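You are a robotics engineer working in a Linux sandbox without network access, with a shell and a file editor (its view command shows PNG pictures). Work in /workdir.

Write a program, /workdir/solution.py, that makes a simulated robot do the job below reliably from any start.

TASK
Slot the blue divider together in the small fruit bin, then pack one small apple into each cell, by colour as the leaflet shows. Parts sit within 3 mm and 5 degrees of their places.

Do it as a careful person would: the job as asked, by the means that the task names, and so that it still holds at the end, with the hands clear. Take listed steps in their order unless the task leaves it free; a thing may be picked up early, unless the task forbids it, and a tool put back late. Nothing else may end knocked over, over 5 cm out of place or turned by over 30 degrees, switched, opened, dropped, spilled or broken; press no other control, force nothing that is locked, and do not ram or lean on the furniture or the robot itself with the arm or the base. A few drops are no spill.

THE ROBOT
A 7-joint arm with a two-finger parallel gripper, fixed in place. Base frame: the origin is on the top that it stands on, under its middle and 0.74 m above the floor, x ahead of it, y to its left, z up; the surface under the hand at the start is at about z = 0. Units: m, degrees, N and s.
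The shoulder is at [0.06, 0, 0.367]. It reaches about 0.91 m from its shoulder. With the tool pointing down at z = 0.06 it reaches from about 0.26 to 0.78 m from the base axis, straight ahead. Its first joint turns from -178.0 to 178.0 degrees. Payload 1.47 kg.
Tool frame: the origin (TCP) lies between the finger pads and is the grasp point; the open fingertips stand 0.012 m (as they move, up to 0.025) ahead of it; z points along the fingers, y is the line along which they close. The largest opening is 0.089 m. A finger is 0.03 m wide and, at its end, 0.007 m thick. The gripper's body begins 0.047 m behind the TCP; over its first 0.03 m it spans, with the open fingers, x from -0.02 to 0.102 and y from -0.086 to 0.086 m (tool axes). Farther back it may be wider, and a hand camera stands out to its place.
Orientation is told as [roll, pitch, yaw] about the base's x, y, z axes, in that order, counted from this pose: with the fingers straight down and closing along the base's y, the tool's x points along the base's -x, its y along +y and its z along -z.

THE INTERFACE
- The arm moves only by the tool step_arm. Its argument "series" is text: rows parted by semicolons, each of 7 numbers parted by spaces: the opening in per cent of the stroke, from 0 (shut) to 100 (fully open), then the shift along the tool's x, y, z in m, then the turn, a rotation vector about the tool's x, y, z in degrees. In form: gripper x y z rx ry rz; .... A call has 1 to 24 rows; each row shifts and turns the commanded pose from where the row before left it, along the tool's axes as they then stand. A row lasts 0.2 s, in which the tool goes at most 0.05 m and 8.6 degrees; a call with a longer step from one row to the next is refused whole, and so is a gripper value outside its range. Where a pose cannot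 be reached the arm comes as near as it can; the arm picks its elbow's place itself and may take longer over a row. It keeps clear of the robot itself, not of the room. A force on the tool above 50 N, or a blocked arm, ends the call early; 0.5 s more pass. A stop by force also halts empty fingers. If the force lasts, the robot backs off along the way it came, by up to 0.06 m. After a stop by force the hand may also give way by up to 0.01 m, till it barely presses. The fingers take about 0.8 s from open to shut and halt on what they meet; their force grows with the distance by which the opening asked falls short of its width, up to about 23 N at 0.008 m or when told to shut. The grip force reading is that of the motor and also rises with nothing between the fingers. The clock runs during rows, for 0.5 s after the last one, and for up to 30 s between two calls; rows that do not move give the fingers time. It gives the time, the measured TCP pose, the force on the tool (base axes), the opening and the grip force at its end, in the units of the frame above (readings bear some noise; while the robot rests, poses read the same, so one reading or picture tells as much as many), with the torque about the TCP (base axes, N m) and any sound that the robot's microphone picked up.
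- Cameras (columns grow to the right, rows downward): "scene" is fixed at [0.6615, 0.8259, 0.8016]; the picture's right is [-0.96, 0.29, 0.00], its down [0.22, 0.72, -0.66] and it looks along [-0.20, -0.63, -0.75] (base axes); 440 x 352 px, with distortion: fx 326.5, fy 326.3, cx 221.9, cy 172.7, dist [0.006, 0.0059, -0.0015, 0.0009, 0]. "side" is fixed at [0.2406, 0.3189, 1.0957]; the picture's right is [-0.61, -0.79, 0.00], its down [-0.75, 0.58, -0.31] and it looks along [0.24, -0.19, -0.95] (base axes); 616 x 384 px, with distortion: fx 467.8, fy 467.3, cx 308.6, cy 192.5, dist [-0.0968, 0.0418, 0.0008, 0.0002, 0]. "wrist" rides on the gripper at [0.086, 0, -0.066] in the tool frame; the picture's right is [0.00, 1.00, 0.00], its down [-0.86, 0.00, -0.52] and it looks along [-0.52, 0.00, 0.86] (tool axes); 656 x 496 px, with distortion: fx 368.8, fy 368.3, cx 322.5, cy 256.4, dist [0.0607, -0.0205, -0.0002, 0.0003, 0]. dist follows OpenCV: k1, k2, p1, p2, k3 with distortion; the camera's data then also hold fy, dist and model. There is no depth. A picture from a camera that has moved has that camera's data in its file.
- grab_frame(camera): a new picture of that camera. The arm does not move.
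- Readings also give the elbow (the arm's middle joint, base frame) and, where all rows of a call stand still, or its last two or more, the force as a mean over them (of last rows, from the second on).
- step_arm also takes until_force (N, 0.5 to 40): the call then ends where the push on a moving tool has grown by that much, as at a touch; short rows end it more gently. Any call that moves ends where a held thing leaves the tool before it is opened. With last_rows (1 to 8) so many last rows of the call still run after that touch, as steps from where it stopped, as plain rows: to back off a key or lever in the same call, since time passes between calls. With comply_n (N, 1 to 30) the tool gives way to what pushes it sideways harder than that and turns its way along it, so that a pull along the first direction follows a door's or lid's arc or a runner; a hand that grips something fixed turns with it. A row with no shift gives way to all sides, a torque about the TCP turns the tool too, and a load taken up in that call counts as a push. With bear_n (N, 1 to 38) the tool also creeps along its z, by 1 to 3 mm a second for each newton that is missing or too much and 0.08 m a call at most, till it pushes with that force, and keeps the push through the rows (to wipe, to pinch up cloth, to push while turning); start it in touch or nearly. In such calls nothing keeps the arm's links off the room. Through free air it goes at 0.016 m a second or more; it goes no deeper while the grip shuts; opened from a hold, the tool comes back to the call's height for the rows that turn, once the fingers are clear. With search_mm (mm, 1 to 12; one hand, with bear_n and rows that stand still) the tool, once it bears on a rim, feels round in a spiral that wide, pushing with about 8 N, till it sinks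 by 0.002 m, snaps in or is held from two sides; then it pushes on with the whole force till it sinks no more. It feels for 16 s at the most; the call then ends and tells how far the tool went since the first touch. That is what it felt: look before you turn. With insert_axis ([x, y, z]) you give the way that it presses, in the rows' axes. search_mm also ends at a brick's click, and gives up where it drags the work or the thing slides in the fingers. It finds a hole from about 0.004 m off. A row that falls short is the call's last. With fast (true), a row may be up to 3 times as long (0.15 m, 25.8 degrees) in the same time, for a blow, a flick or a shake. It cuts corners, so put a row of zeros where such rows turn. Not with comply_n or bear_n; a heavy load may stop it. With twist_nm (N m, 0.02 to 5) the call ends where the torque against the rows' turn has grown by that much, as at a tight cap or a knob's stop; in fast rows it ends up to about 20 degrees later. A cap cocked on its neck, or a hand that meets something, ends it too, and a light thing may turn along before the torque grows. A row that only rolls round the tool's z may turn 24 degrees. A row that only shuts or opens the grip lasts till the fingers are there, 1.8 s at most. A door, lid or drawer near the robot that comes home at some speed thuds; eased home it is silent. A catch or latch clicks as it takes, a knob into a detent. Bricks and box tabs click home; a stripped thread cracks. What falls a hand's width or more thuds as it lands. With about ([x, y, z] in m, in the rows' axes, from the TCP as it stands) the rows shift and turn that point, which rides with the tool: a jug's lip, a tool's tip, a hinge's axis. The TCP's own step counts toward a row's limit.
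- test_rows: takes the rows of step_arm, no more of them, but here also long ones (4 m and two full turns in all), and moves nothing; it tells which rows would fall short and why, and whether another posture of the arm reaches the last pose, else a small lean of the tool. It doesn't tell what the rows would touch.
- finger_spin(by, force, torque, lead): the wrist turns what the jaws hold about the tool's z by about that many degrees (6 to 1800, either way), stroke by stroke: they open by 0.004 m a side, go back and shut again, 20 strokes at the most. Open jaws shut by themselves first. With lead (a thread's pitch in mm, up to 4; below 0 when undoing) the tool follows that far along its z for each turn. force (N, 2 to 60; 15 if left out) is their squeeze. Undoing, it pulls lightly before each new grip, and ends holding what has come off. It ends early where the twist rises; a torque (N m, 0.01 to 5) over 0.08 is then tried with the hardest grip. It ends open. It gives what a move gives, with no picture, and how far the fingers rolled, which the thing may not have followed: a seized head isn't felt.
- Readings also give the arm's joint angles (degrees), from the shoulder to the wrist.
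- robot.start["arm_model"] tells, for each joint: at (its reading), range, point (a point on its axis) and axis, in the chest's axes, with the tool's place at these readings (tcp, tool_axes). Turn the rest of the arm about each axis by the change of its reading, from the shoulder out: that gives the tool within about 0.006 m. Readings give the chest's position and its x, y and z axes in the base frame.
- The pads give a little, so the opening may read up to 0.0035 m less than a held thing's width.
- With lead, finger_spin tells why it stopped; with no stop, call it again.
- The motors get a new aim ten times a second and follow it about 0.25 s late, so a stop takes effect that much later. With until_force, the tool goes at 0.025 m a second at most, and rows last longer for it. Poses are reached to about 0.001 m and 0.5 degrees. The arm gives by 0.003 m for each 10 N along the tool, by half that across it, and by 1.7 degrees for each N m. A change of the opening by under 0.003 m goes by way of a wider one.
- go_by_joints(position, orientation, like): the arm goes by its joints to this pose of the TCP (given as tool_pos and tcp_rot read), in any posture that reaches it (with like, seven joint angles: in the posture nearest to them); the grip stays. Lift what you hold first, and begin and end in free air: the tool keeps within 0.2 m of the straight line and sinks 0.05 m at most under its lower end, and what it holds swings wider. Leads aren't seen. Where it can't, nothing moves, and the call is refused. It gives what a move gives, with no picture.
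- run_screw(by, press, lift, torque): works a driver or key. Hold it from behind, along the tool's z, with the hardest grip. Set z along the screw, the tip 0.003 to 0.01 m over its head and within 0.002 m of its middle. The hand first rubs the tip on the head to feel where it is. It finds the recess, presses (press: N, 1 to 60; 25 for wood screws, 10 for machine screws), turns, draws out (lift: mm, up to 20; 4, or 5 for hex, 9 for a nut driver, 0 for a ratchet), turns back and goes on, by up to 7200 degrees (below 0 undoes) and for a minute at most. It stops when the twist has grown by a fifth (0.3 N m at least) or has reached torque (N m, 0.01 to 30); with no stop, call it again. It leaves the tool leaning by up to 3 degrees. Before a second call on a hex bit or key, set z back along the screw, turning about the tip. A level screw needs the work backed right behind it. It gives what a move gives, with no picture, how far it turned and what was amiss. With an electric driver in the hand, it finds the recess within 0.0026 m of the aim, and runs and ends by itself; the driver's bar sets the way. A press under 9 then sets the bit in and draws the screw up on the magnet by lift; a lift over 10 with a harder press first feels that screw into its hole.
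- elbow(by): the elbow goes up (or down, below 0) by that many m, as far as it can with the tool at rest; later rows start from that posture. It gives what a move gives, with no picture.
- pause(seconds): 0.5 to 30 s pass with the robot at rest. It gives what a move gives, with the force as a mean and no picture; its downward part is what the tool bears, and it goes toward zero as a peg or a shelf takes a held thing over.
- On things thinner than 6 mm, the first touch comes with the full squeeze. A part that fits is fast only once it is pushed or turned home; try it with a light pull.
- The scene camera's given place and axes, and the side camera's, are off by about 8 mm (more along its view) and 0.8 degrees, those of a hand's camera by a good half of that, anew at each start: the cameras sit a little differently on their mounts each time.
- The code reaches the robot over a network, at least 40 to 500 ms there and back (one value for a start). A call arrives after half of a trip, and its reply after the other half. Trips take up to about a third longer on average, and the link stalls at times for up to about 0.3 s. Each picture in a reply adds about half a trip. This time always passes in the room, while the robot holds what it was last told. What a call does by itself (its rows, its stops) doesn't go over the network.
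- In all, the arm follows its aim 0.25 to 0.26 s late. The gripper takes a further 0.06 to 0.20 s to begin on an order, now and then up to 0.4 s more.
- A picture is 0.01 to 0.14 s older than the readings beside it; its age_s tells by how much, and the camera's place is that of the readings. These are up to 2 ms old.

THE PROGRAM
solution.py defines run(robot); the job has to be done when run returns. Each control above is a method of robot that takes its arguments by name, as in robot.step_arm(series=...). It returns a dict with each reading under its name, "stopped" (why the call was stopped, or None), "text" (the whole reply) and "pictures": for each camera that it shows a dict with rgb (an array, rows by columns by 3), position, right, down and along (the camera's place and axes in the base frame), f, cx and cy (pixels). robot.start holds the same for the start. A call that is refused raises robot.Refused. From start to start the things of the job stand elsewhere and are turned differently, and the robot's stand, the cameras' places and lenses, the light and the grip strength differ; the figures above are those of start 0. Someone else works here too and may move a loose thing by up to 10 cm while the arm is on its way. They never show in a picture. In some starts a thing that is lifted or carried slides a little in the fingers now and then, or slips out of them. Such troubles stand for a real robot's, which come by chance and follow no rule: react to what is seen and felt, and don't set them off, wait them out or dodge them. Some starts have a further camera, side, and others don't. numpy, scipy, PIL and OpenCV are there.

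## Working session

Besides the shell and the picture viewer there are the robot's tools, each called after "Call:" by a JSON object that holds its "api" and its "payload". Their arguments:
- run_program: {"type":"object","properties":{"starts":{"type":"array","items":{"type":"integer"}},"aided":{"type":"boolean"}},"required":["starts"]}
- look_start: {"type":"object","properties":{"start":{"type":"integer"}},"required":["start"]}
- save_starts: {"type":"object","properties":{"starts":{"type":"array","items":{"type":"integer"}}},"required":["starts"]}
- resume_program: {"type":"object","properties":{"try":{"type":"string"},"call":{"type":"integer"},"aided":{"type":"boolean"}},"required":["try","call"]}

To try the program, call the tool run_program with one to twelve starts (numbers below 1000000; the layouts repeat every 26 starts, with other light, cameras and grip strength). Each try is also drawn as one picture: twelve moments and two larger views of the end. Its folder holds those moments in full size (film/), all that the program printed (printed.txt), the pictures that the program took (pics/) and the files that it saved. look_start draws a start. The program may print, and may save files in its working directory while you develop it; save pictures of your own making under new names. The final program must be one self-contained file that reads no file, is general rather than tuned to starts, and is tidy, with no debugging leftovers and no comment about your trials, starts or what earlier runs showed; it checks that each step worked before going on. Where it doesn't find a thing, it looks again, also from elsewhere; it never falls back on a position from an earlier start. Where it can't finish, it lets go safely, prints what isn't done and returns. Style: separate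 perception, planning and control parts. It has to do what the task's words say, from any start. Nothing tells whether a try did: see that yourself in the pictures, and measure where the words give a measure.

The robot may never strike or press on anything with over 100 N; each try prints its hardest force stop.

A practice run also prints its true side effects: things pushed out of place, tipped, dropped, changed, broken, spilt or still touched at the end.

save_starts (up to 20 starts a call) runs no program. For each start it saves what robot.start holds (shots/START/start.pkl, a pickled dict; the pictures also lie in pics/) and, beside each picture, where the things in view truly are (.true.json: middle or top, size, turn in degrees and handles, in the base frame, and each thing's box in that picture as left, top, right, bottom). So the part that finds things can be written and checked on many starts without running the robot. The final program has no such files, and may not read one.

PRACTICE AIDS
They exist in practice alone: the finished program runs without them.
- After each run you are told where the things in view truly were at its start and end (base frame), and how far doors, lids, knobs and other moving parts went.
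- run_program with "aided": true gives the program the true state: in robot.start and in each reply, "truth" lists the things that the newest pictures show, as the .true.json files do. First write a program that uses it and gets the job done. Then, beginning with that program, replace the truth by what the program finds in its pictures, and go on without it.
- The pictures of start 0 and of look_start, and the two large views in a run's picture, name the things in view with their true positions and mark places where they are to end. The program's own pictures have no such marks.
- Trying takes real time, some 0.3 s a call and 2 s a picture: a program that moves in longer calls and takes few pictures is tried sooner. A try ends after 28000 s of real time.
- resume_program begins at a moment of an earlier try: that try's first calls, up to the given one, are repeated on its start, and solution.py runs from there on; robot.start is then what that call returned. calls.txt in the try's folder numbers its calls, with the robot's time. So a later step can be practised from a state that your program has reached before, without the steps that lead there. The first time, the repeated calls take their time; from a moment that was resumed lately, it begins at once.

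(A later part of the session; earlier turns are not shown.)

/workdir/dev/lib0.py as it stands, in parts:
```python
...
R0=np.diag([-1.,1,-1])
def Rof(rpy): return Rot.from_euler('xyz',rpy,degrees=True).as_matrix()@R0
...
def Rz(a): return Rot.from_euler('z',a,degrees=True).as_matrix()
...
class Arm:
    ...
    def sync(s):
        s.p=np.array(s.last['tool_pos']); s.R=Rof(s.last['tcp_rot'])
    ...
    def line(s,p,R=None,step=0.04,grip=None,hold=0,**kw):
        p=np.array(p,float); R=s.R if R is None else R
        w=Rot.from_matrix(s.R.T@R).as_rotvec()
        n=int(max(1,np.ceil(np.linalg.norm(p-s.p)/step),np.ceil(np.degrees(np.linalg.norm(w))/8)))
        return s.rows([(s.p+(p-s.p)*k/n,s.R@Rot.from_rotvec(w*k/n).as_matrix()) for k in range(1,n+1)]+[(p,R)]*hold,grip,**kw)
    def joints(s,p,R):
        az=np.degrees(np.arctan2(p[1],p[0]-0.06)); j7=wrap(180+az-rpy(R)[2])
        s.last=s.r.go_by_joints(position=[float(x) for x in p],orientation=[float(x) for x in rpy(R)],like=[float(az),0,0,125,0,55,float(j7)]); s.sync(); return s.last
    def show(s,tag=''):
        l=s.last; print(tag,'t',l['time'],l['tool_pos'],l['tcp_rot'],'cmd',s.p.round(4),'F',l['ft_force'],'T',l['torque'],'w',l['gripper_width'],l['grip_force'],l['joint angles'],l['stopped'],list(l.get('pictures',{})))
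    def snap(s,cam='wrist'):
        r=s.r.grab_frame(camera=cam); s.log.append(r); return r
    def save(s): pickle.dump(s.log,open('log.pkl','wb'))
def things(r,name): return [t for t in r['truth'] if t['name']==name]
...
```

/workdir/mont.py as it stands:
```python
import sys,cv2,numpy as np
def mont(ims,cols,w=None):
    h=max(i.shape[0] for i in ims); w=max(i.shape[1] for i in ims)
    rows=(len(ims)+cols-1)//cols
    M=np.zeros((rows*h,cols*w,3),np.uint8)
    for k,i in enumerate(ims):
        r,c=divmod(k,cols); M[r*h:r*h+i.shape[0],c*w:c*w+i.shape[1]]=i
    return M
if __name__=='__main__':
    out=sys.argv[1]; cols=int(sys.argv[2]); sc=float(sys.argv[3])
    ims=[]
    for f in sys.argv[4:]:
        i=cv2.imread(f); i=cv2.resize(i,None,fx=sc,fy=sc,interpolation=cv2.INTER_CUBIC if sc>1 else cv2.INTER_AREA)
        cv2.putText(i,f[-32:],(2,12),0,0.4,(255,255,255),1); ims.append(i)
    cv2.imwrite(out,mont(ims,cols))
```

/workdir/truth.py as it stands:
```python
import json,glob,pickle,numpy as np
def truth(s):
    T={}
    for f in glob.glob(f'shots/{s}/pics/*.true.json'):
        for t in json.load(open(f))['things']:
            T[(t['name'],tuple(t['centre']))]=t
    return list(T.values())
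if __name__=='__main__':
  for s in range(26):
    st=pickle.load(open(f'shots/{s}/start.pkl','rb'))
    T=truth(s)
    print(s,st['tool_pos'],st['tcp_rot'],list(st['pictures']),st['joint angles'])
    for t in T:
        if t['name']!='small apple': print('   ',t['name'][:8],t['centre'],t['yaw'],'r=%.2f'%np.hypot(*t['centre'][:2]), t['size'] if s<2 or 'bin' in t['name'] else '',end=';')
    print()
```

```bash
cd /workdir; cat > dev/vis0.py <<'E'
import numpy as np,cv2,pickle
from scipy.spatial.transform import Rotation as Rot
from scipy.optimize import least_squares
from scipy.ndimage import map_coordinates
def cam(pic,m=np.zeros(6)):
    R=np.array([pic['right'],pic['down'],pic['along']]).T; R=Rot.from_matrix(R).as_matrix()
    return np.array(pic['position'])+R@m[:3],R@Rot.from_rotvec(m[3:]).as_matrix()
def proj(pic,X,m=np.zeros(6)):
    p,R=cam(pic,m); c=(np.asarray(X)-p)@R; x=c[...,0]/c[...,2];y=c[...,1]/c[...,2]
    k1,k2,p1,p2,k3=pic['dist'];r=x*x+y*y;g=1+k1*r+k2*r*r+k3*r**3
    return np.stack([pic['f']*(x*g+2*p1*x*y+p2*(r+2*x*x))+pic['cx'],pic['fy']*(y*g+p1*(r+2*y*y)+2*p2*x*y)+pic['cy']],-1)
def toworld(pose,L):
    c,s=np.cos(pose[3]),np.sin(pose[3]);L=np.asarray(L)
    return np.stack([pose[0]+c*L[...,0]-s*L[...,1],pose[1]+s*L[...,0]+c*L[...,1],pose[2]+L[...,2]],-1)
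def ortho(pic,m,o,u,v,nu,nv,res):
    a,b=np.meshgrid(np.arange(nu)*res,np.arange(nv)*res)
    px=proj(pic,np.array(o)+a[...,None]*np.array(u)+b[...,None]*np.array(v),m).astype(np.float32)
    return cv2.remap(pic['rgb'][...,::-1].copy(),px[...,0],px[...,1],cv2.INTER_CUBIC)
E
cat > dev/fit0.py <<'E'
import sys;sys.path.insert(0,'dev')
from vis0 import *
np.set_printoptions(precision=4,suppress=True)
log=pickle.load(open('runs/004_start2/log.pkl','rb'));pics=[l['pictures']['wrist'] for l in log[:6]]
t=np.linspace(-.9,.9,40)
def model(d):
    out=[]
    for k,(a,b,z) in enumerate([(d[0],d[1],d[2]),(d[3],d[4],0.056)]):
        for sg in(1,-1):
            out.append((np.c_[t*0+sg*a,t*b,t*0+z],np.array([sg,0,0]),k));out.append((np.c_[t*a,t*0+sg*b,t*0+z],np.array([0,sg,0]),k))
    return out
x=np.r_[.325,-.169,0,np.radians(95),np.zeros(6),.144,.129,.055,.132,.117]
for it,rng in enumerate([14,8,3,2,2]):
    obs=[]
    for pic in pics:
        im=pic['rgb'].astype(float);cp=cam(pic,x[4:10])[0]
        for j,(L,n,k) in enumerate(model(x[10:])):
            if it<2 and k:continue
            W=toworld(x[:4],L);nw=toworld(x[:4],L+n)-W
            if ((cp-W)*nw).sum(1).mean()>(0 if k==0 else -0.03):continue
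            q=proj(pic,W,x[4:10]);tg=np.gradient(q,axis=0);N=np.c_[tg[:,1],-tg[:,0]];N/=np.linalg.norm(N,axis=1)[:,None]
            N*=np.sign(((proj(pic,W+nw*.001,x[4:10])-q)*N).sum(1))[:,None]
            s=np.arange(-rng-1,rng+1.01,.25);S=q[:,None]+s[None,:,None]*N[:,None]
            ch=im[...,0]-im[...,2] if k==0 else -im[...,1]
            pr=map_coordinates(ch,[S[...,1],S[...,0]],order=3,cval=np.nan,mode='constant');g=pr[:,:-4]-pr[:,4:]
            ok=np.isfinite(g).all(1);g=np.nan_to_num(g);i=g.argmax(1).clip(1,g.shape[1]-2);r=np.arange(len(i))
            d=(g[r,i-1]-g[r,i+1])/(2*(g[r,i-1]-2*g[r,i]+g[r,i+1])-1e-9);off=s[2:-2][i]+.25*d.clip(-1,1)
            ok&=g[r,i]>15
            obs.append((pic,j,ok,q+off[:,None]*N,N))
    def res(x):
        M=model(x[10:]);r=[((proj(p,toworld(x[:4],M[j][0]),x[4:10])-q)*N).sum(1)[ok] for p,j,ok,q,N in obs]
        return np.concatenate(r+[x[4:7]/.005,x[7:10]/.01,(x[10:]-[.144,.129,.055,.132,.117])/(.01 if it>1 else 1e-5),[x[2]/.01]])
    S=least_squares(res,x,loss='cauchy',f_scale=.5,x_scale=.001);x=S.x;print(x[:3],np.degrees(x[3]),x[4:7],np.degrees(x[7:10]),x[10:],np.median(abs(S.fun)),len(S.fun))
print(np.sqrt(np.diag(np.linalg.inv(S.jac.T@S.jac)))*.3*1000)
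pickle.dump(x,open('dev/x0.pkl','wb'))
from mont import mont
def V(v):return toworld([0,0,0,x[3]],v)
ims=[]
def grid(im,o,res,sg):
    for k in range(-200,200,5):
        a=int(round((k/1000-o[0])/res));b=int(round((k/1000-o[1])/res*sg))
        if 0<=a<im.shape[1]:cv2.line(im,(a,0),(a,10),(255,255,255));cv2.putText(im,str(k),(a-8,22),0,.35,(255,255,255))
        if 0<=b<im.shape[0]:cv2.line(im,(0,b),(10,b),(255,255,255));cv2.putText(im,str(k),(12,b+3),0,.35,(255,255,255))
    return im
ims.append(grid(ortho(pics[3],x[4:10],toworld(x[:4],[.124,.015,.06]),V([0,1,0]),V([0,0,-1]),480,650,.0001),(.015,.06),.0001,-1))
ims.append(grid(ortho(pics[4],x[4:10],toworld(x[:4],[.10,.01,.043]),V([1,0,0]),V([0,1,0]),480,650,.0001),(.10,.01),.0001,1))
ims.append(grid(ortho(pics[5],x[4:10],toworld(x[:4],[.02,.109,.06]),V([1,0,0]),V([0,0,-1]),480,650,.0001),(.02,.06),.0001,-1))
cv2.imwrite('pics/m.png',mont(ims,3))
E
PYTHONPATH=. python3 dev/fit0.py
```

```text
Traceback (most recent call last):
  File "/workdir/dev/fit0.py", line 2, in <module>
    from vis0 import *
  File "/workdir/dev/vis0.py", line 1, in <module>
    import numpy as np,cv2,pickle
ModuleNotFoundError: No module named 'cv2'
```

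View /workdir/pics/m.png

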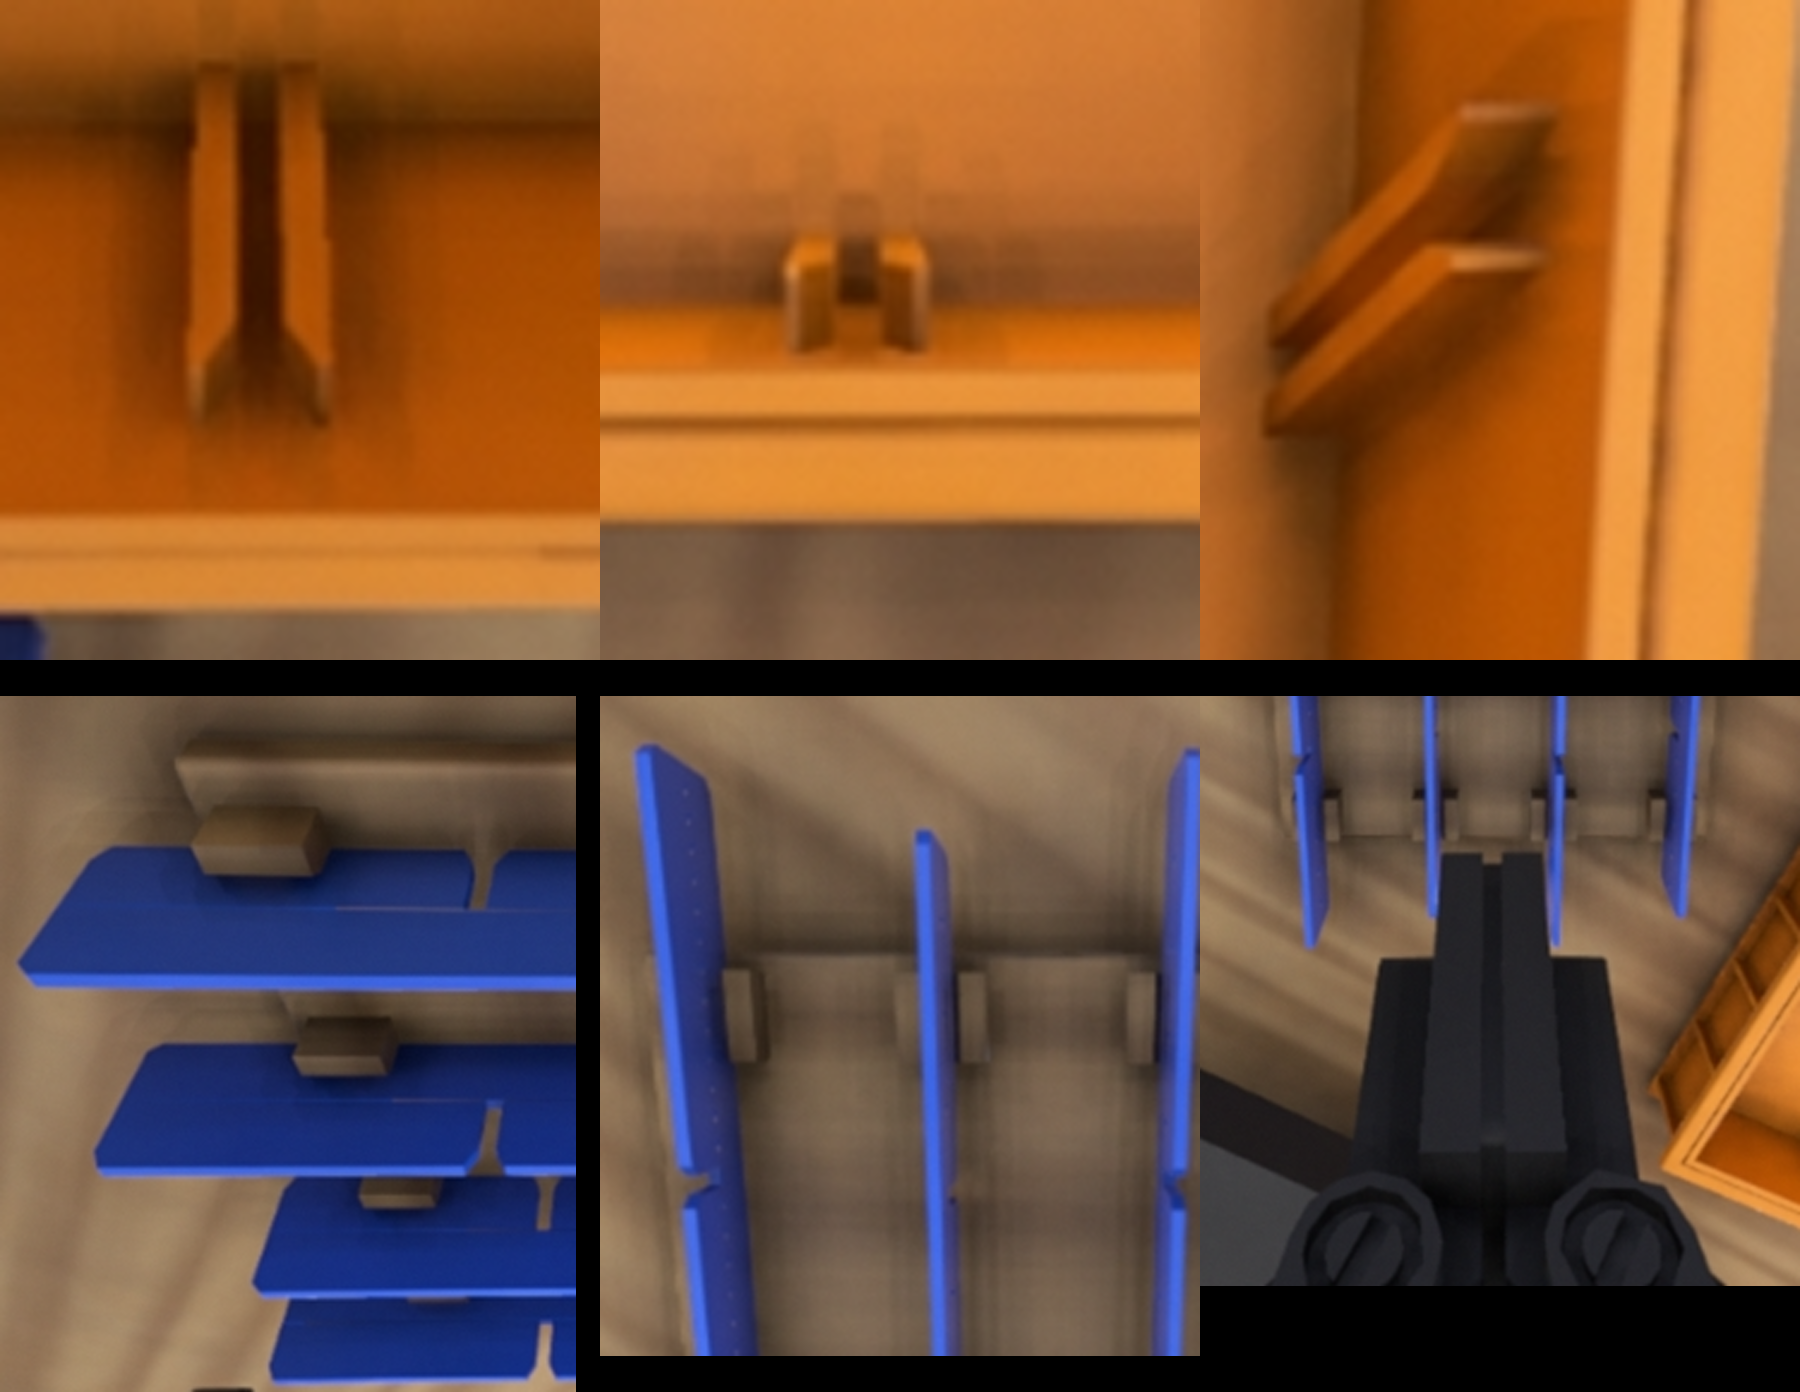

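```bash
cd /workdir; cp mont.py truth.py dev/; python3 dev/fit0.py
```

```text
[ 0.3242 -0.1686 -0.0004] 94.66098832119286 [ 0.0016 -0.0018  0.0055] [-0.2208 -0.1589  0.4076] [0.144 0.129 0.055 0.132 0.117] 0.13045455941532053 652
[ 0.3242 -0.1687 -0.0004] 94.64723444599015 [ 0.0016 -0.0018  0.0055] [-0.2236 -0.1604  0.4183] [0.144 0.129 0.055 0.132 0.117] 0.12897765126010258 634
[ 0.3241 -0.1687 -0.0012] 94.66690820991178 [ 0.0015 -0.0021  0.0061] [-0.2554 -0.1411  0.4032] [0.1438 0.1289 0.0555 0.1322 0.1172] 0.12953345792297727 1133
[ 0.3241 -0.1687 -0.0012] 94.67099639441267 [ 0.0015 -0.0021  0.0062] [-0.2634 -0.1331  0.3997] [0.1438 0.1288 0.0555 0.1322 0.1172] 0.13022076750609007 1132
[ 0.3241 -0.1687 -0.0012] 94.67031304934241 [ 0.0015 -0.0021  0.0062] [-0.2617 -0.1359  0.4006] [0.1438 0.1288 0.0555 0.1322 0.1172] 0.13142094464991533 1130
[0.0214 0.0207 0.0701 0.2789 0.0679 0.0626 0.1004 0.1452 0.2042 0.2551
 0.0381 0.0376 0.0565 0.052  0.0486]
```

View /workdir/pics/m.png

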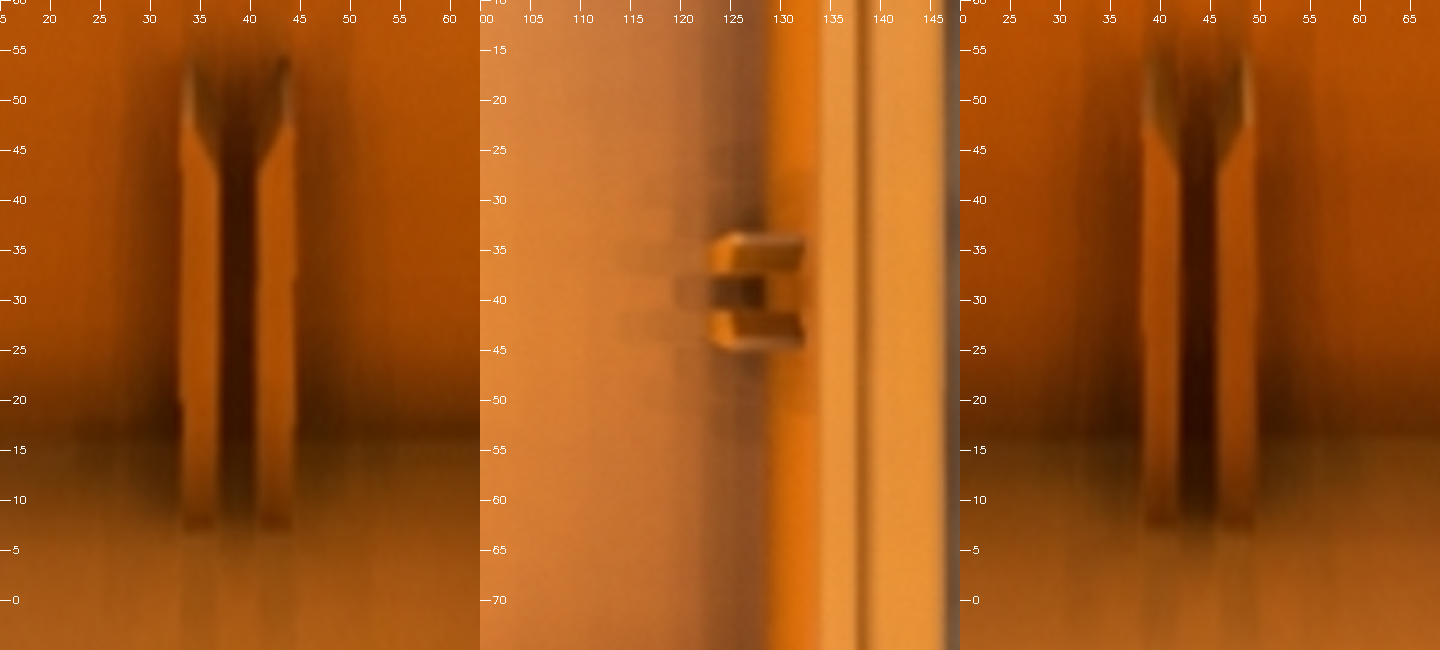

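```bash
cd /workdir; cat > dev/e2.py <<'E'
def run(robot):
    a=Arm(robot)
    B=np.array([0.56,0.144,0]);by=-45
    c=np.array([0.653,0.395,0.03]);sy=-53
    a.line(a.p+[0,0,0.02])
    a.joints([0.42,0.40,0.2],Rof([0,0,sy]));a.show()
    for g in (100,70,40,20,0):
        a.line([0.42,0.40,0.04],grip=g,hold=3); a.line([0.42,0.40,0.0],until_force=3,step=0.002);a.show('touch %d'%g);a.sync()
        a.line([0.42,0.40,0.04])
    a.line([0.42,0.40,0.12],grip=30)
    a.line([c[0],c[1],0.12]);a.show();a.snap()
    a.line([c[0],c[1],0.053],hold=1);a.show();a.snap()
    a.line(a.p,grip=0);a.show('shut');a.snap()
    # rack looseness: pull sideways lightly
    n=Rz(sy)@[0,-1,0]
    p0=a.p.copy()
    for k in range(1,5):
        a.line(p0+n*0.002*k,hold=2);a.show('pull')
    print([(t['name'],t['centre'],t['tilt']) for t in a.snap('scene')['truth'] if 'strip' in t['name']])
    a.line(p0,hold=2);a.show()
    a.line(p0+[0,0,0.03],step=0.01,hold=2);a.show('lift');a.line(p0+[0,0,0.1]);a.snap()
    t=B+Rz(by)@[0,0.039,0]
    a.line(t+[0,0,0.15],Rof([0,0,by]));a.line(t+[0,0,0.105],hold=2);a.show();a.snap()
    for z in np.arange(0.1,0.044,-0.005):
        r=a.line(t+[0,0,z],step=0.003,hold=2,until_force=10);a.show('ins')
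        if r['stopped']:break
    a.snap();a.line(a.p,grip=25);a.line(a.p+[0,0,0.15]);a.snap();a.snap('side')
    a.save()
E
sed -i "s/print(tag,'t'.*/print(tag,l['time'],l['tool_pos'],l['tcp_rot'],'cmd',s.p.round(4),'F',l['ft_force'],'T',l['torque'],'w',l['gripper_width'],l['grip_force'],l.get('sound',''))/" dev/lib0.py
cat dev/lib0.py dev/e2.py > solution.py
```

```text
(no output)
```

Call:
{"api": "run_program", "payload": {"starts": [0], "aided": true}}

```text
start 0: the program ran to its end; ended at 83 s after 53 calls; force stops 0; side effects: none; picture: runs/005_start0/film.png
truly, at the start (base frame, m): small fruit bin middle [0.56, 0.144, 0.028], turned -45.0 degrees; long divider strip middle [0.739, 0.461, 0.03], turned -53.0 degrees; short divider strip middle [0.696, 0.428, 0.03], turned -53.0 degrees; long divider strip middle [0.653, 0.395, 0.03], turned -53.0 degrees; short divider strip middle [0.61, 0.363, 0.03], turned -53.0 degrees; small apple middle [0.25, -0.051, 0.03], turned 71.0 degrees; small apple middle [0.226, -0.128, 0.029], turned 138.0 degrees; small apple middle [0.201, -0.203, 0.029], turned -155.0 degrees; small apple middle [0.327, -0.076, 0.029], turned -88.0 degrees; small apple middle [0.301, -0.152, 0.03], turned -21.0 degrees; small apple middle [0.275, -0.229, 0.029], turned 46.0 degrees; small apple middle [0.402, -0.103, 0.03], turned 113.0 degrees; small apple middle [0.378, -0.179, 0.029], turned -180.0 degrees; small apple middle [0.352, -0.254, 0.03], turned -113.0 degrees; apple tray middle [0.301, -0.153, 0.007], turned -109.0 degrees; packing leaflet middle [0.696, -0.165, 0.133], turned -137.0 degrees
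truly, at the end (base frame, m): small fruit bin middle [0.561, 0.144, 0.028], turned -45.0 degrees; long divider strip middle [0.738, 0.459, 0.03], turned -53.0 degrees; short divider strip middle [0.695, 0.427, 0.03], turned -53.0 degrees; long divider strip middle [0.589, 0.172, 0.025], turned -45.0 degrees; short divider strip middle [0.608, 0.362, 0.03], turned -53.0 degrees; small apple middle [0.25, -0.051, 0.03], turned 71.0 degrees; small apple middle [0.226, -0.128, 0.029], turned 138.0 degrees; small apple middle [0.201, -0.203, 0.029], turned -155.0 degrees; small apple middle [0.327, -0.076, 0.029], turned -88.0 degrees; small apple middle [0.301, -0.152, 0.03], turned -21.0 degrees; small apple middle [0.275, -0.229, 0.029], turned 46.0 degrees; small apple middle [0.402, -0.103, 0.03], turned 113.0 degrees; small apple middle [0.378, -0.179, 0.029], turned -180.0 degrees; small apple middle [0.352, -0.254, 0.03], turned -113.0 degrees; strip rack middle [0.673, 0.41, 0.012], turned -143.0 degrees; packing leaflet middle [0.696, -0.165, 0.133], turned -137.0 degrees
 0.053 ] F [2.6, 1.2, 2.0] T [0.07, -0.06, 0.03] w 0.0028 20.2 
[('long divider strip', [0.735, 0.458, 0.03], 0), ('short divider strip', [0.692, 0.425, 0.03], 0), ('long divider strip', [0.648, 0.391, 0.03], 0), ('short divider strip', [0.605, 0.36, 0.03], 0), ('strip rack', [0.67, 0.408, 0.012], 0)]
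 51.7 [0.6519, 0.3941, 0.0541] [-0.3, -0.1, -53.2] cmd [0.653 0.395 0.053] F [-2.8, -1.7, 3.9] T [-0.04, 0.08, -0.01] w 0.0028 20.0 
lift 53.5 [0.6534, 0.3945, 0.0826] [0.0, -0.1, -53.2] cmd [0.653 0.395 0.083] F [0.0, -0.3, -0.7] T [0.02, 0.0, -0.02] w 0.0028 20.3 
 59.0 [0.5908, 0.1718, 0.1037] [0.0, 0.2, -44.8] cmd [0.5876 0.1716 0.105 ] F [0.4, 0.0, 0.3] T [0.02, 0.0, -0.02] w 0.0028 19.8 
ins 61.0 [0.5895, 0.1722, 0.0989] [0.0, 0.2, -44.8] cmd [0.5876 0.1716 0.1   ] F [-0.6, 0.0, -0.5] T [0.02, -0.03, 0.01] w 0.0028 19.9 
ins 62.6 [0.5892, 0.1721, 0.0948] [0.0, 0.2, -44.8] cmd [0.5876 0.1716 0.095 ] F [0.3, -0.3, 0.8] T [0.03, 0.04, 0.02] w 0.0028 20.0 
ins 64.1 [0.5894, 0.1721, 0.0894] [0.0, 0.2, -44.8] cmd [0.5876 0.1716 0.09  ] F [0.0, 0.3, -0.3] T [0.02, 0.03, -0.02] w 0.0028 19.6 
ins 65.7 [0.5889, 0.1711, 0.0835] [-0.1, 0.2, -44.9] cmd [0.5876 0.1716 0.085 ] F [-1.0, -2.4, 0.2] T [-0.01, -0.01, -0.07] w 0.0029 20.1 
ins 67.3 [0.5884, 0.1715, 0.0792] [-0.3, 0.2, -44.9] cmd [0.5876 0.1716 0.08  ] F [-2.5, -2.2, 0.0] T [-0.04, 0.07, -0.09] w 0.0029 19.2 
ins 68.8 [0.5883, 0.1717, 0.0745] [-0.1, 0.3, -44.9] cmd [0.5876 0.1716 0.075 ] F [-1.1, -1.3, 0.2] T [0.01, 0.03, -0.06] w 0.0029 20.0 
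ins 70.4 [0.5879, 0.1719, 0.0693] [-0.2, 0.2, -44.9] cmd [0.5876 0.1716 0.07  ] F [-1.9, -2.0, -0.6] T [-0.07, 0.05, -0.12] w 0.0029 20.4 
ins 72.0 [0.5883, 0.1717, 0.0648] [-0.1, 0.3, -44.9] cmd [0.5876 0.1716 0.065 ] F [0.1, 0.5, 0.0] T [-0.04, 0.03, -0.09] w 0.0029 19.8 
ins 73.6 [0.5881, 0.1716, 0.059] [-0.2, 0.2, -44.9] cmd [0.5876 0.1716 0.06  ] F [-0.5, -2.7, -0.7] T [-0.07, -0.01, -0.07] w 0.0029 20.1 
ins 75.1 [0.5888, 0.1715, 0.0541] [-0.1, 0.3, -44.9] cmd [0.5876 0.1716 0.055 ] F [-1.6, -0.9, 0.0] T [-0.04, 0.01, -0.08] w 0.0029 20.3 
ins 76.7 [0.5887, 0.1719, 0.0497] [0.0, 0.1, -44.9] cmd [0.5876 0.1716 0.05  ] F [-0.6, -1.1, 0.8] T [-0.07, -0.03, -0.08] w 0.0029 20.0 
STOP stopped in row 4: the force on the tool changed by as much as was asked; the commanded pose now lies on the row's line, as far along as the tool got
ins 78.2 [0.5886, 0.172, 0.0493] [-0.1, 0.0, -44.9] cmd [0.5886 0.172  0.0493] F [-0.8, 0.1, 1.2] T [-0.12, -0.07, -0.09] w 0.0029 19.7
```

```bash
cd /workdir; grep -v STOP runs/005_start0/printed.txt | head -14 | cut -c1-200; python3 mont.py pics/m.png 3 0.8 $(ls runs/005_start0/pics/*wrist.png | tail -7 |sed 3d)
```

```text
 6.0 [0.4201, 0.3996, 0.1995] [0.0, -0.2, -53.1] cmd [0.4201 0.3996 0.1995] F [0.4, 0.2, -0.4] T [-0.01, -0.02, -0.01] w 0.0888 0.0 
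touch 100 12.1 [0.4196, 0.4002, 0.0124] [0.0, -0.1, -53.2] cmd [0.4196 0.4002 0.0124] F [0.0, 0.8, -0.3] T [0.02, 0.02, 0.02] w 0.0888 0.0 
touch 70 18.4 [0.4207, 0.4004, 0.0206] [0.0, -0.1, -53.2] cmd [0.4207 0.4004 0.0206] F [0.1, -0.8, 1.3] T [0.0, -0.02, 0.0] w 0.0618 0.1 
touch 40 24.3 [0.4196, 0.4003, 0.0247] [0.0, -0.1, -53.2] cmd [0.4196 0.4003 0.0247] F [0.3, -0.8, 0.4] T [0.01, -0.01, 0.0] w 0.0361 0.0 
touch 20 30.1 [0.4204, 0.3996, 0.0254] [0.0, -0.1, -53.2] cmd [0.4204 0.3996 0.0254] F [-0.5, 0.3, 0.3] T [-0.03, 0.04, -0.03] w 0.0181 0.1 
touch 0 35.9 [0.419, 0.4004, 0.0243] [0.0, -0.1, -53.2] cmd [0.419  0.4004 0.0243] F [-1.3, 0.0, 0.2] T [0.02, 0.0, -0.01] w 0.0 18.6 
 40.3 [0.6519, 0.3939, 0.1209] [-0.2, 0.0, -53.1] cmd [0.653 0.395 0.12 ] F [-0.8, 0.5, 0.2] T [0.03, -0.02, 0.02] w 0.0269 0.1 
 42.1 [0.6526, 0.3955, 0.0542] [0.0, -0.1, -53.2] cmd [0.653 0.395 0.053] F [-1.0, 0.1, 0.0] T [-0.01, -0.01, 0.02] w 0.0269 0.1 
shut 43.9 [0.6527, 0.3955, 0.0541] [0.0, -0.2, -53.2] cmd [0.653 0.395 0.053] F [1.2, 1.0, -0.1] T [-0.03, -0.02, 0.01] w 0.0028 20.2 
pull 45.7 [0.6519, 0.3948, 0.0543] [0.1, -0.2, -53.0] cmd [0.6514 0.3938 0.053 ] F [0.6, 1.3, 1.2] T [0.02, -0.1, 0.13] w 0.0032 19.6 
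pull 47.1 [0.6504, 0.3933, 0.0542] [0.1, -0.2, -53.1] cmd [0.6498 0.3926 0.053 ] F [1.1, 2.2, -0.4] T [0.01, -0.04, 0.02] w 0.0032 19.7 
pull 48.5 [0.6492, 0.3921, 0.0542] [0.2, -0.2, -53.1] cmd [0.6482 0.3914 0.053 ] F [1.9, 0.7, 1.5] T [0.02, -0.1, -0.01] w 0.0028 20.3 
pull 49.9 [0.6475, 0.3913, 0.0541] [0.2, -0.2, -53.1] cmd [0.6466 0.3902 0.053 ] F [2.6, 1.2, 2.0] T [0.07, -0.06, 0.03] w 0.0028 20.2 
[('long divider strip', [0.735, 0.458, 0.03], 0), ('short divider strip', [0.692, 0.425, 0.03], 0), ('long divider strip', [0.648, 0.391, 0.03], 0), ('short divider strip', [0.605, 0.36, 0.03], 0), ('
```

View /workdir/pics/m.png

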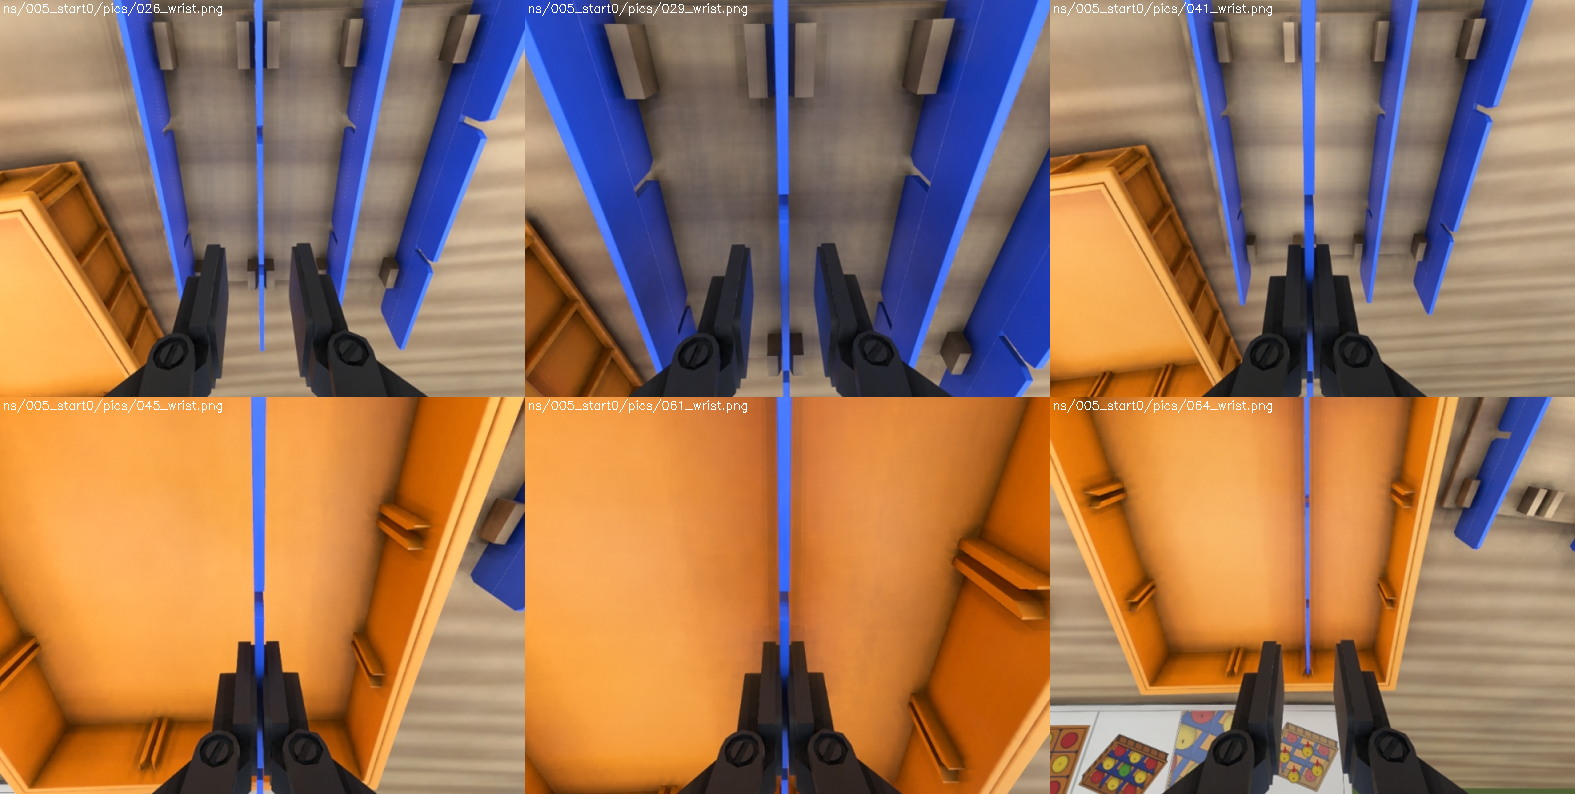

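```bash
cd /workdir; cat > dev/e3.py <<'E'
def lean_R(sy,cross,side=0):
    # tool yawed to sy, leaned about the strip's axis, then about its own y
    return Rz(sy)@Rot.from_euler('x',cross,degrees=True).as_matrix()@Rot.from_euler('y',side,degrees=True).as_matrix()@R0
def tr(a,cam='side'):
    return [(t['name'][:5],t['centre'],t['yaw'],t['tilt']) for t in a.snap(cam)['truth'] if 'strip' in t['name'] and t['name'][:5]!='short']
def run(robot):
    a=Arm(robot)
    c=np.array([0.739,0.461,0.05]);sy=-53;n=Rz(sy)@[0,1,0]
    a.line(a.p+[0,0,0.02])
    R=lean_R(sy,32);a.joints(c-0.025*R[:,2]+[0,0,0.08]-n*0.02,R);a.show();print(a.last['joint angles'])
    for L in (30,29,28,27,26):
        R=lean_R(sy,L);p=c-0.02*R[:,2]
        r=robot.test_rows(series='0 %f %f %f %f %f %f'%(*(a.R.T@(p-a.p)),*Rot.from_matrix(a.R.T@R).as_rotvec(degrees=True)));print(L,r['text'][:200])
    R=lean_R(sy,30)
    for h in [H]:
        p=c-[0,0,h]-0.025*R[:,2]
        a.line(p+[0,0,0.04],R,grip=25,hold=2);a.sync();a.line(p+[0,0,0.02],R,hold=2);a.sync();a.line(p,R,hold=2);a.sync();a.line(p,R,hold=2);a.show('at');print(a.last['joint angles'])
        a.line(a.p,grip=0,hold=2);a.show('shut');print(tr(a));a.snap()
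        for k in range(1,8):
            a.line(p+[0,0,0.005*k],hold=2);a.show('up');print(tr(a))
        a.snap()
    a.save()
H=0.005
E
cat dev/lib0.py dev/e3.py > solution.py
```

```text
(no output)
```

Call:
{"api": "run_program", "payload": {"starts": [0], "aided": true}}

```text
start 0: the program ran to its end; ended at 29 s after 29 calls; force stops 0; side effects: long strip is still touched; picture: runs/006_start0/film.png
truly, at the start (base frame, m): small fruit bin middle [0.56, 0.144, 0.028], turned -45.0 degrees; long divider strip middle [0.739, 0.461, 0.03], turned -53.0 degrees; short divider strip middle [0.696, 0.428, 0.03], turned -53.0 degrees; long divider strip middle [0.653, 0.395, 0.03], turned -53.0 degrees; short divider strip middle [0.61, 0.363, 0.03], turned -53.0 degrees; small apple middle [0.25, -0.051, 0.03], turned 71.0 degrees; small apple middle [0.226, -0.128, 0.029], turned 138.0 degrees; small apple middle [0.201, -0.203, 0.029], turned -155.0 degrees; small apple middle [0.327, -0.076, 0.029], turned -88.0 degrees; small apple middle [0.301, -0.152, 0.03], turned -21.0 degrees; small apple middle [0.275, -0.229, 0.029], turned 46.0 degrees; small apple middle [0.402, -0.103, 0.03], turned 113.0 degrees; small apple middle [0.378, -0.179, 0.029], turned -180.0 degrees; small apple middle [0.352, -0.254, 0.03], turned -113.0 degrees; apple tray middle [0.301, -0.153, 0.007], turned -109.0 degrees; packing leaflet middle [0.696, -0.165, 0.133], turned -137.0 degrees
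truly, at the end (base frame, m): small fruit bin middle [0.56, 0.144, 0.028], turned -45.0 degrees; long divider strip middle [0.744, 0.466, 0.066], turned -53.0 degrees; short divider strip middle [0.698, 0.43, 0.03], turned -53.0 degrees; long divider strip middle [0.655, 0.397, 0.03], turned -53.0 degrees; short divider strip middle [0.612, 0.365, 0.03], turned -53.0 degrees; small apple middle [0.25, -0.051, 0.03], turned 71.0 degrees; small apple middle [0.226, -0.128, 0.029], turned 138.0 degrees; small apple middle [0.201, -0.203, 0.029], turned -155.0 degrees; small apple middle [0.327, -0.076, 0.029], turned -88.0 degrees; small apple middle [0.301, -0.152, 0.03], turned -21.0 degrees; small apple middle [0.275, -0.229, 0.029], turned 46.0 degrees; small apple middle [0.402, -0.103, 0.03], turned 113.0 degrees; small apple middle [0.378, -0.179, 0.029], turned -180.0 degrees; small apple middle [0.352, -0.254, 0.03], turned -113.0 degrees; strip rack middle [0.677, 0.414, 0.012], turned -143.0 degrees

[32.6, 58.6, 1.9, 70.3, 1.3, 19.2, -94.9]
30 every row is in reach
29 every row is in reach
28 every row is in reach
27 every row is in reach
26 every row is in reach
at 13.4 [0.7297, 0.4534, 0.0659] [30.2, 0.0, -53.0] cmd [0.729  0.4535 0.0667] F [0.0, -0.5, 0.2] T [0.01, 0.02, 0.0] w 0.0218 0.1 
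[32.8, 77.0, 2.2, 49.4, 0.1, 23.5, -94.4]
shut 15.2 [0.7295, 0.4533, 0.0673] [30.2, 0.0, -52.9] cmd [0.729  0.4535 0.0667] F [0.0, -0.8, 2.1] T [-0.03, 0.02, 0.07] w 0.0045 20.3 
[('long ', [0.739, 0.461, 0.03], -53.0, 2), ('long ', [0.653, 0.395, 0.03], -53.0, 0), ('strip', [0.674, 0.412, 0.012], -143.0, 0)]
up 17.4 [0.7294, 0.4532, 0.0708] [30.0, 0.0, -52.9] cmd [0.729  0.4535 0.0717] F [-1.2, -0.8, -0.1] T [-0.05, 0.04, 0.02] w 0.0038 20.6 
[('long ', [0.739, 0.461, 0.034], -53.0, 6), ('long ', [0.654, 0.396, 0.03], -53.0, 0), ('strip', [0.676, 0.413, 0.012], -143.0, 0)]
up 19.2 [0.7298, 0.4538, 0.0772] [30.2, 0.0, -53.0] cmd [0.729  0.4535 0.0767] F [-1.1, -0.1, 0.5] T [-0.02, 0.02, 0.05] w 0.0038 20.1 
[('long ', [0.74, 0.462, 0.039], -53.0, 7), ('long ', [0.655, 0.397, 0.03], -53.0, 0), ('strip', [0.677, 0.414, 0.012], -143.0, 0)]
up 21.0 [0.7297, 0.4536, 0.0808] [30.2, 0.0, -53.0] cmd [0.729  0.4535 0.0817] F [-0.2, -0.3, -1.0] T [-0.01, 0.01, -0.01] w 0.0035 19.7 
[('long ', [0.744, 0.465, 0.045], -53.0, 23), ('long ', [0.655, 0.397, 0.03], -53.0, 0), ('strip', [0.677, 0.414, 0.012], -143.0, 0)]
up 22.8 [0.7298, 0.4541, 0.0852] [30.2, 0.0, -53.0] cmd [0.729  0.4535 0.0867] F [-0.5, 0.5, -0.8] T [0.03, -0.02, -0.05] w 0.0035 20.1 
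[('long ', [0.744, 0.466, 0.049], -53.0, 23), ('long ', [0.655, 0.397, 0.03], -53.0, 0), ('strip', [0.677, 0.414, 0.012], -143.0, 0)]
up 24.6 [0.7293, 0.454, 0.0916] [30.2, 0.0, -53.0] cmd [0.729  0.4535 0.0917] F [-0.7, -0.6, 0.5] T [-0.02, -0.02, -0.01] w 0.0035 19.9 
[('long ', [0.744, 0.465, 0.055], -53.0, 23), ('long ', [0.655, 0.397, 0.03], -53.0, 0), ('strip', [0.677, 0.414, 0.012], -143.0, 0)]
up 26.4 [0.729, 0.4536, 0.0963] [30.2, 0.0, -53.0] cmd [0.729  0.4535 0.0967] F [-0.1, -0.5, 0.2] T [0.01, -0.02, 0.02] w 0.0035 19.7 
[('long ', [0.743, 0.465, 0.06], -53.0, 24), ('long ', [0.655, 0.397, 0.03], -53.0, 0), ('strip', [0.677, 0.414, 0.012], -143.0, 0)]
up 28.2 [0.7292, 0.4539, 0.1018] [30.2, 0.0, -53.0] cmd [0.729  0.4535 0.1017] F [0.7, -0.2, 0.3] T [0.04, -0.03, 0.02] w 0.0035 19.7 
[('long ', [0.744, 0.466, 0.066], -53.0, 24), ('long ', [0.655, 0.397, 0.03], -53.0, 0), ('strip', [0.677, 0.414, 0.012], -143.0, 0)]
```

```bash
cd /workdir; cat $(ls -d runs/*|tail -1)/printed.txt | head -14 | cut -c1-220
```

```text
 6.3 [0.7127, 0.4413, 0.1514] [32.0, 0.1, -53.0] cmd [0.7127 0.4413 0.1514] F [0.4, 0.2, -0.3] T [-0.01, -0.01, -0.01] w 0.0888 0.0 
[32.6, 58.6, 1.9, 70.3, 1.3, 19.2, -94.9]
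30 every row is in reach
29 every row is in reach
28 every row is in reach
27 every row is in reach
26 every row is in reach
at 13.4 [0.7297, 0.4534, 0.0659] [30.2, 0.0, -53.0] cmd [0.729  0.4535 0.0667] F [0.0, -0.5, 0.2] T [0.01, 0.02, 0.0] w 0.0218 0.1 
[32.8, 77.0, 2.2, 49.4, 0.1, 23.5, -94.4]
shut 15.2 [0.7295, 0.4533, 0.0673] [30.2, 0.0, -52.9] cmd [0.729  0.4535 0.0667] F [0.0, -0.8, 2.1] T [-0.03, 0.02, 0.07] w 0.0045 20.3 
[('long ', [0.739, 0.461, 0.03], -53.0, 2), ('long ', [0.653, 0.395, 0.03], -53.0, 0), ('strip', [0.674, 0.412, 0.012], -143.0, 0)]
up 17.4 [0.7294, 0.4532, 0.0708] [30.0, 0.0, -52.9] cmd [0.729  0.4535 0.0717] F [-1.2, -0.8, -0.1] T [-0.05, 0.04, 0.02] w 0.0038 20.6 
[('long ', [0.739, 0.461, 0.034], -53.0, 6), ('long ', [0.654, 0.396, 0.03], -53.0, 0), ('strip', [0.676, 0.413, 0.012], -143.0, 0)]
up 19.2 [0.7298, 0.4538, 0.0772] [30.2, 0.0, -53.0] cmd [0.729  0.4535 0.0767] F [-1.1, -0.1, 0.5] T [-0.02, 0.02, 0.05] w 0.0038 20.1 
```

```bash
cd /workdir; cat > dev/e3.py <<'E'
def lean_R(sy,cross,side=0):
    return Rz(sy)@Rot.from_euler('x',cross,degrees=True).as_matrix()@Rot.from_euler('y',side,degrees=True).as_matrix()@R0
def tr(a,cam='side'):
    T=a.snap(cam)['truth']
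    return [(t['name'][:5],t['centre'],t['tilt']) for t in T if 'strip' in t['name'] and t['name'][:5]!='short']
def run(robot):
    a=Arm(robot)
    t=max(things(robot.start,'long divider strip'),key=lambda t:t['centre'][0])
    c=np.array(t['centre'])+[0,0,.02];sy=t['yaw'];n=Rz(sy)@[0,1,0]
    h={0:.009,1:.014,2:.02}[[0.3194].index(0.3194) if False else int(open('/workdir/dev/cnt').read())]
    k=int(open('/workdir/dev/cnt').read());open('/workdir/dev/cnt','w').write(str(k+1))
    a.line(a.p+[0,0,0.02])
    R=lean_R(sy,32);a.joints(c-0.025*R[:,2]+[0,0,0.08]-n*0.02,R)
    R=lean_R(sy,28)
    p=c-[0,0,h]-0.025*R[:,2]
    a.line(p-0.04*R[:,2],R,grip=35,hold=2);a.sync();a.line(p-0.02*R[:,2],R,hold=2);a.sync();a.line(p,R,hold=2);a.sync();a.line(p,R,hold=2);print(h,a.last['joint angles'])
    a.line(a.p,grip=0,hold=2);print(a.last['ft_force'],a.last['gripper_width'],tr(a))
    for k in range(1,6):
        a.line(p+[0,0,0.007*k],hold=2);print(a.last['ft_force'],a.last['gripper_width'],tr(a))
    a.snap()
E
echo 0 > dev/cnt; cat dev/lib0.py dev/e3.py > solution.py
```

```text
(no output)
```

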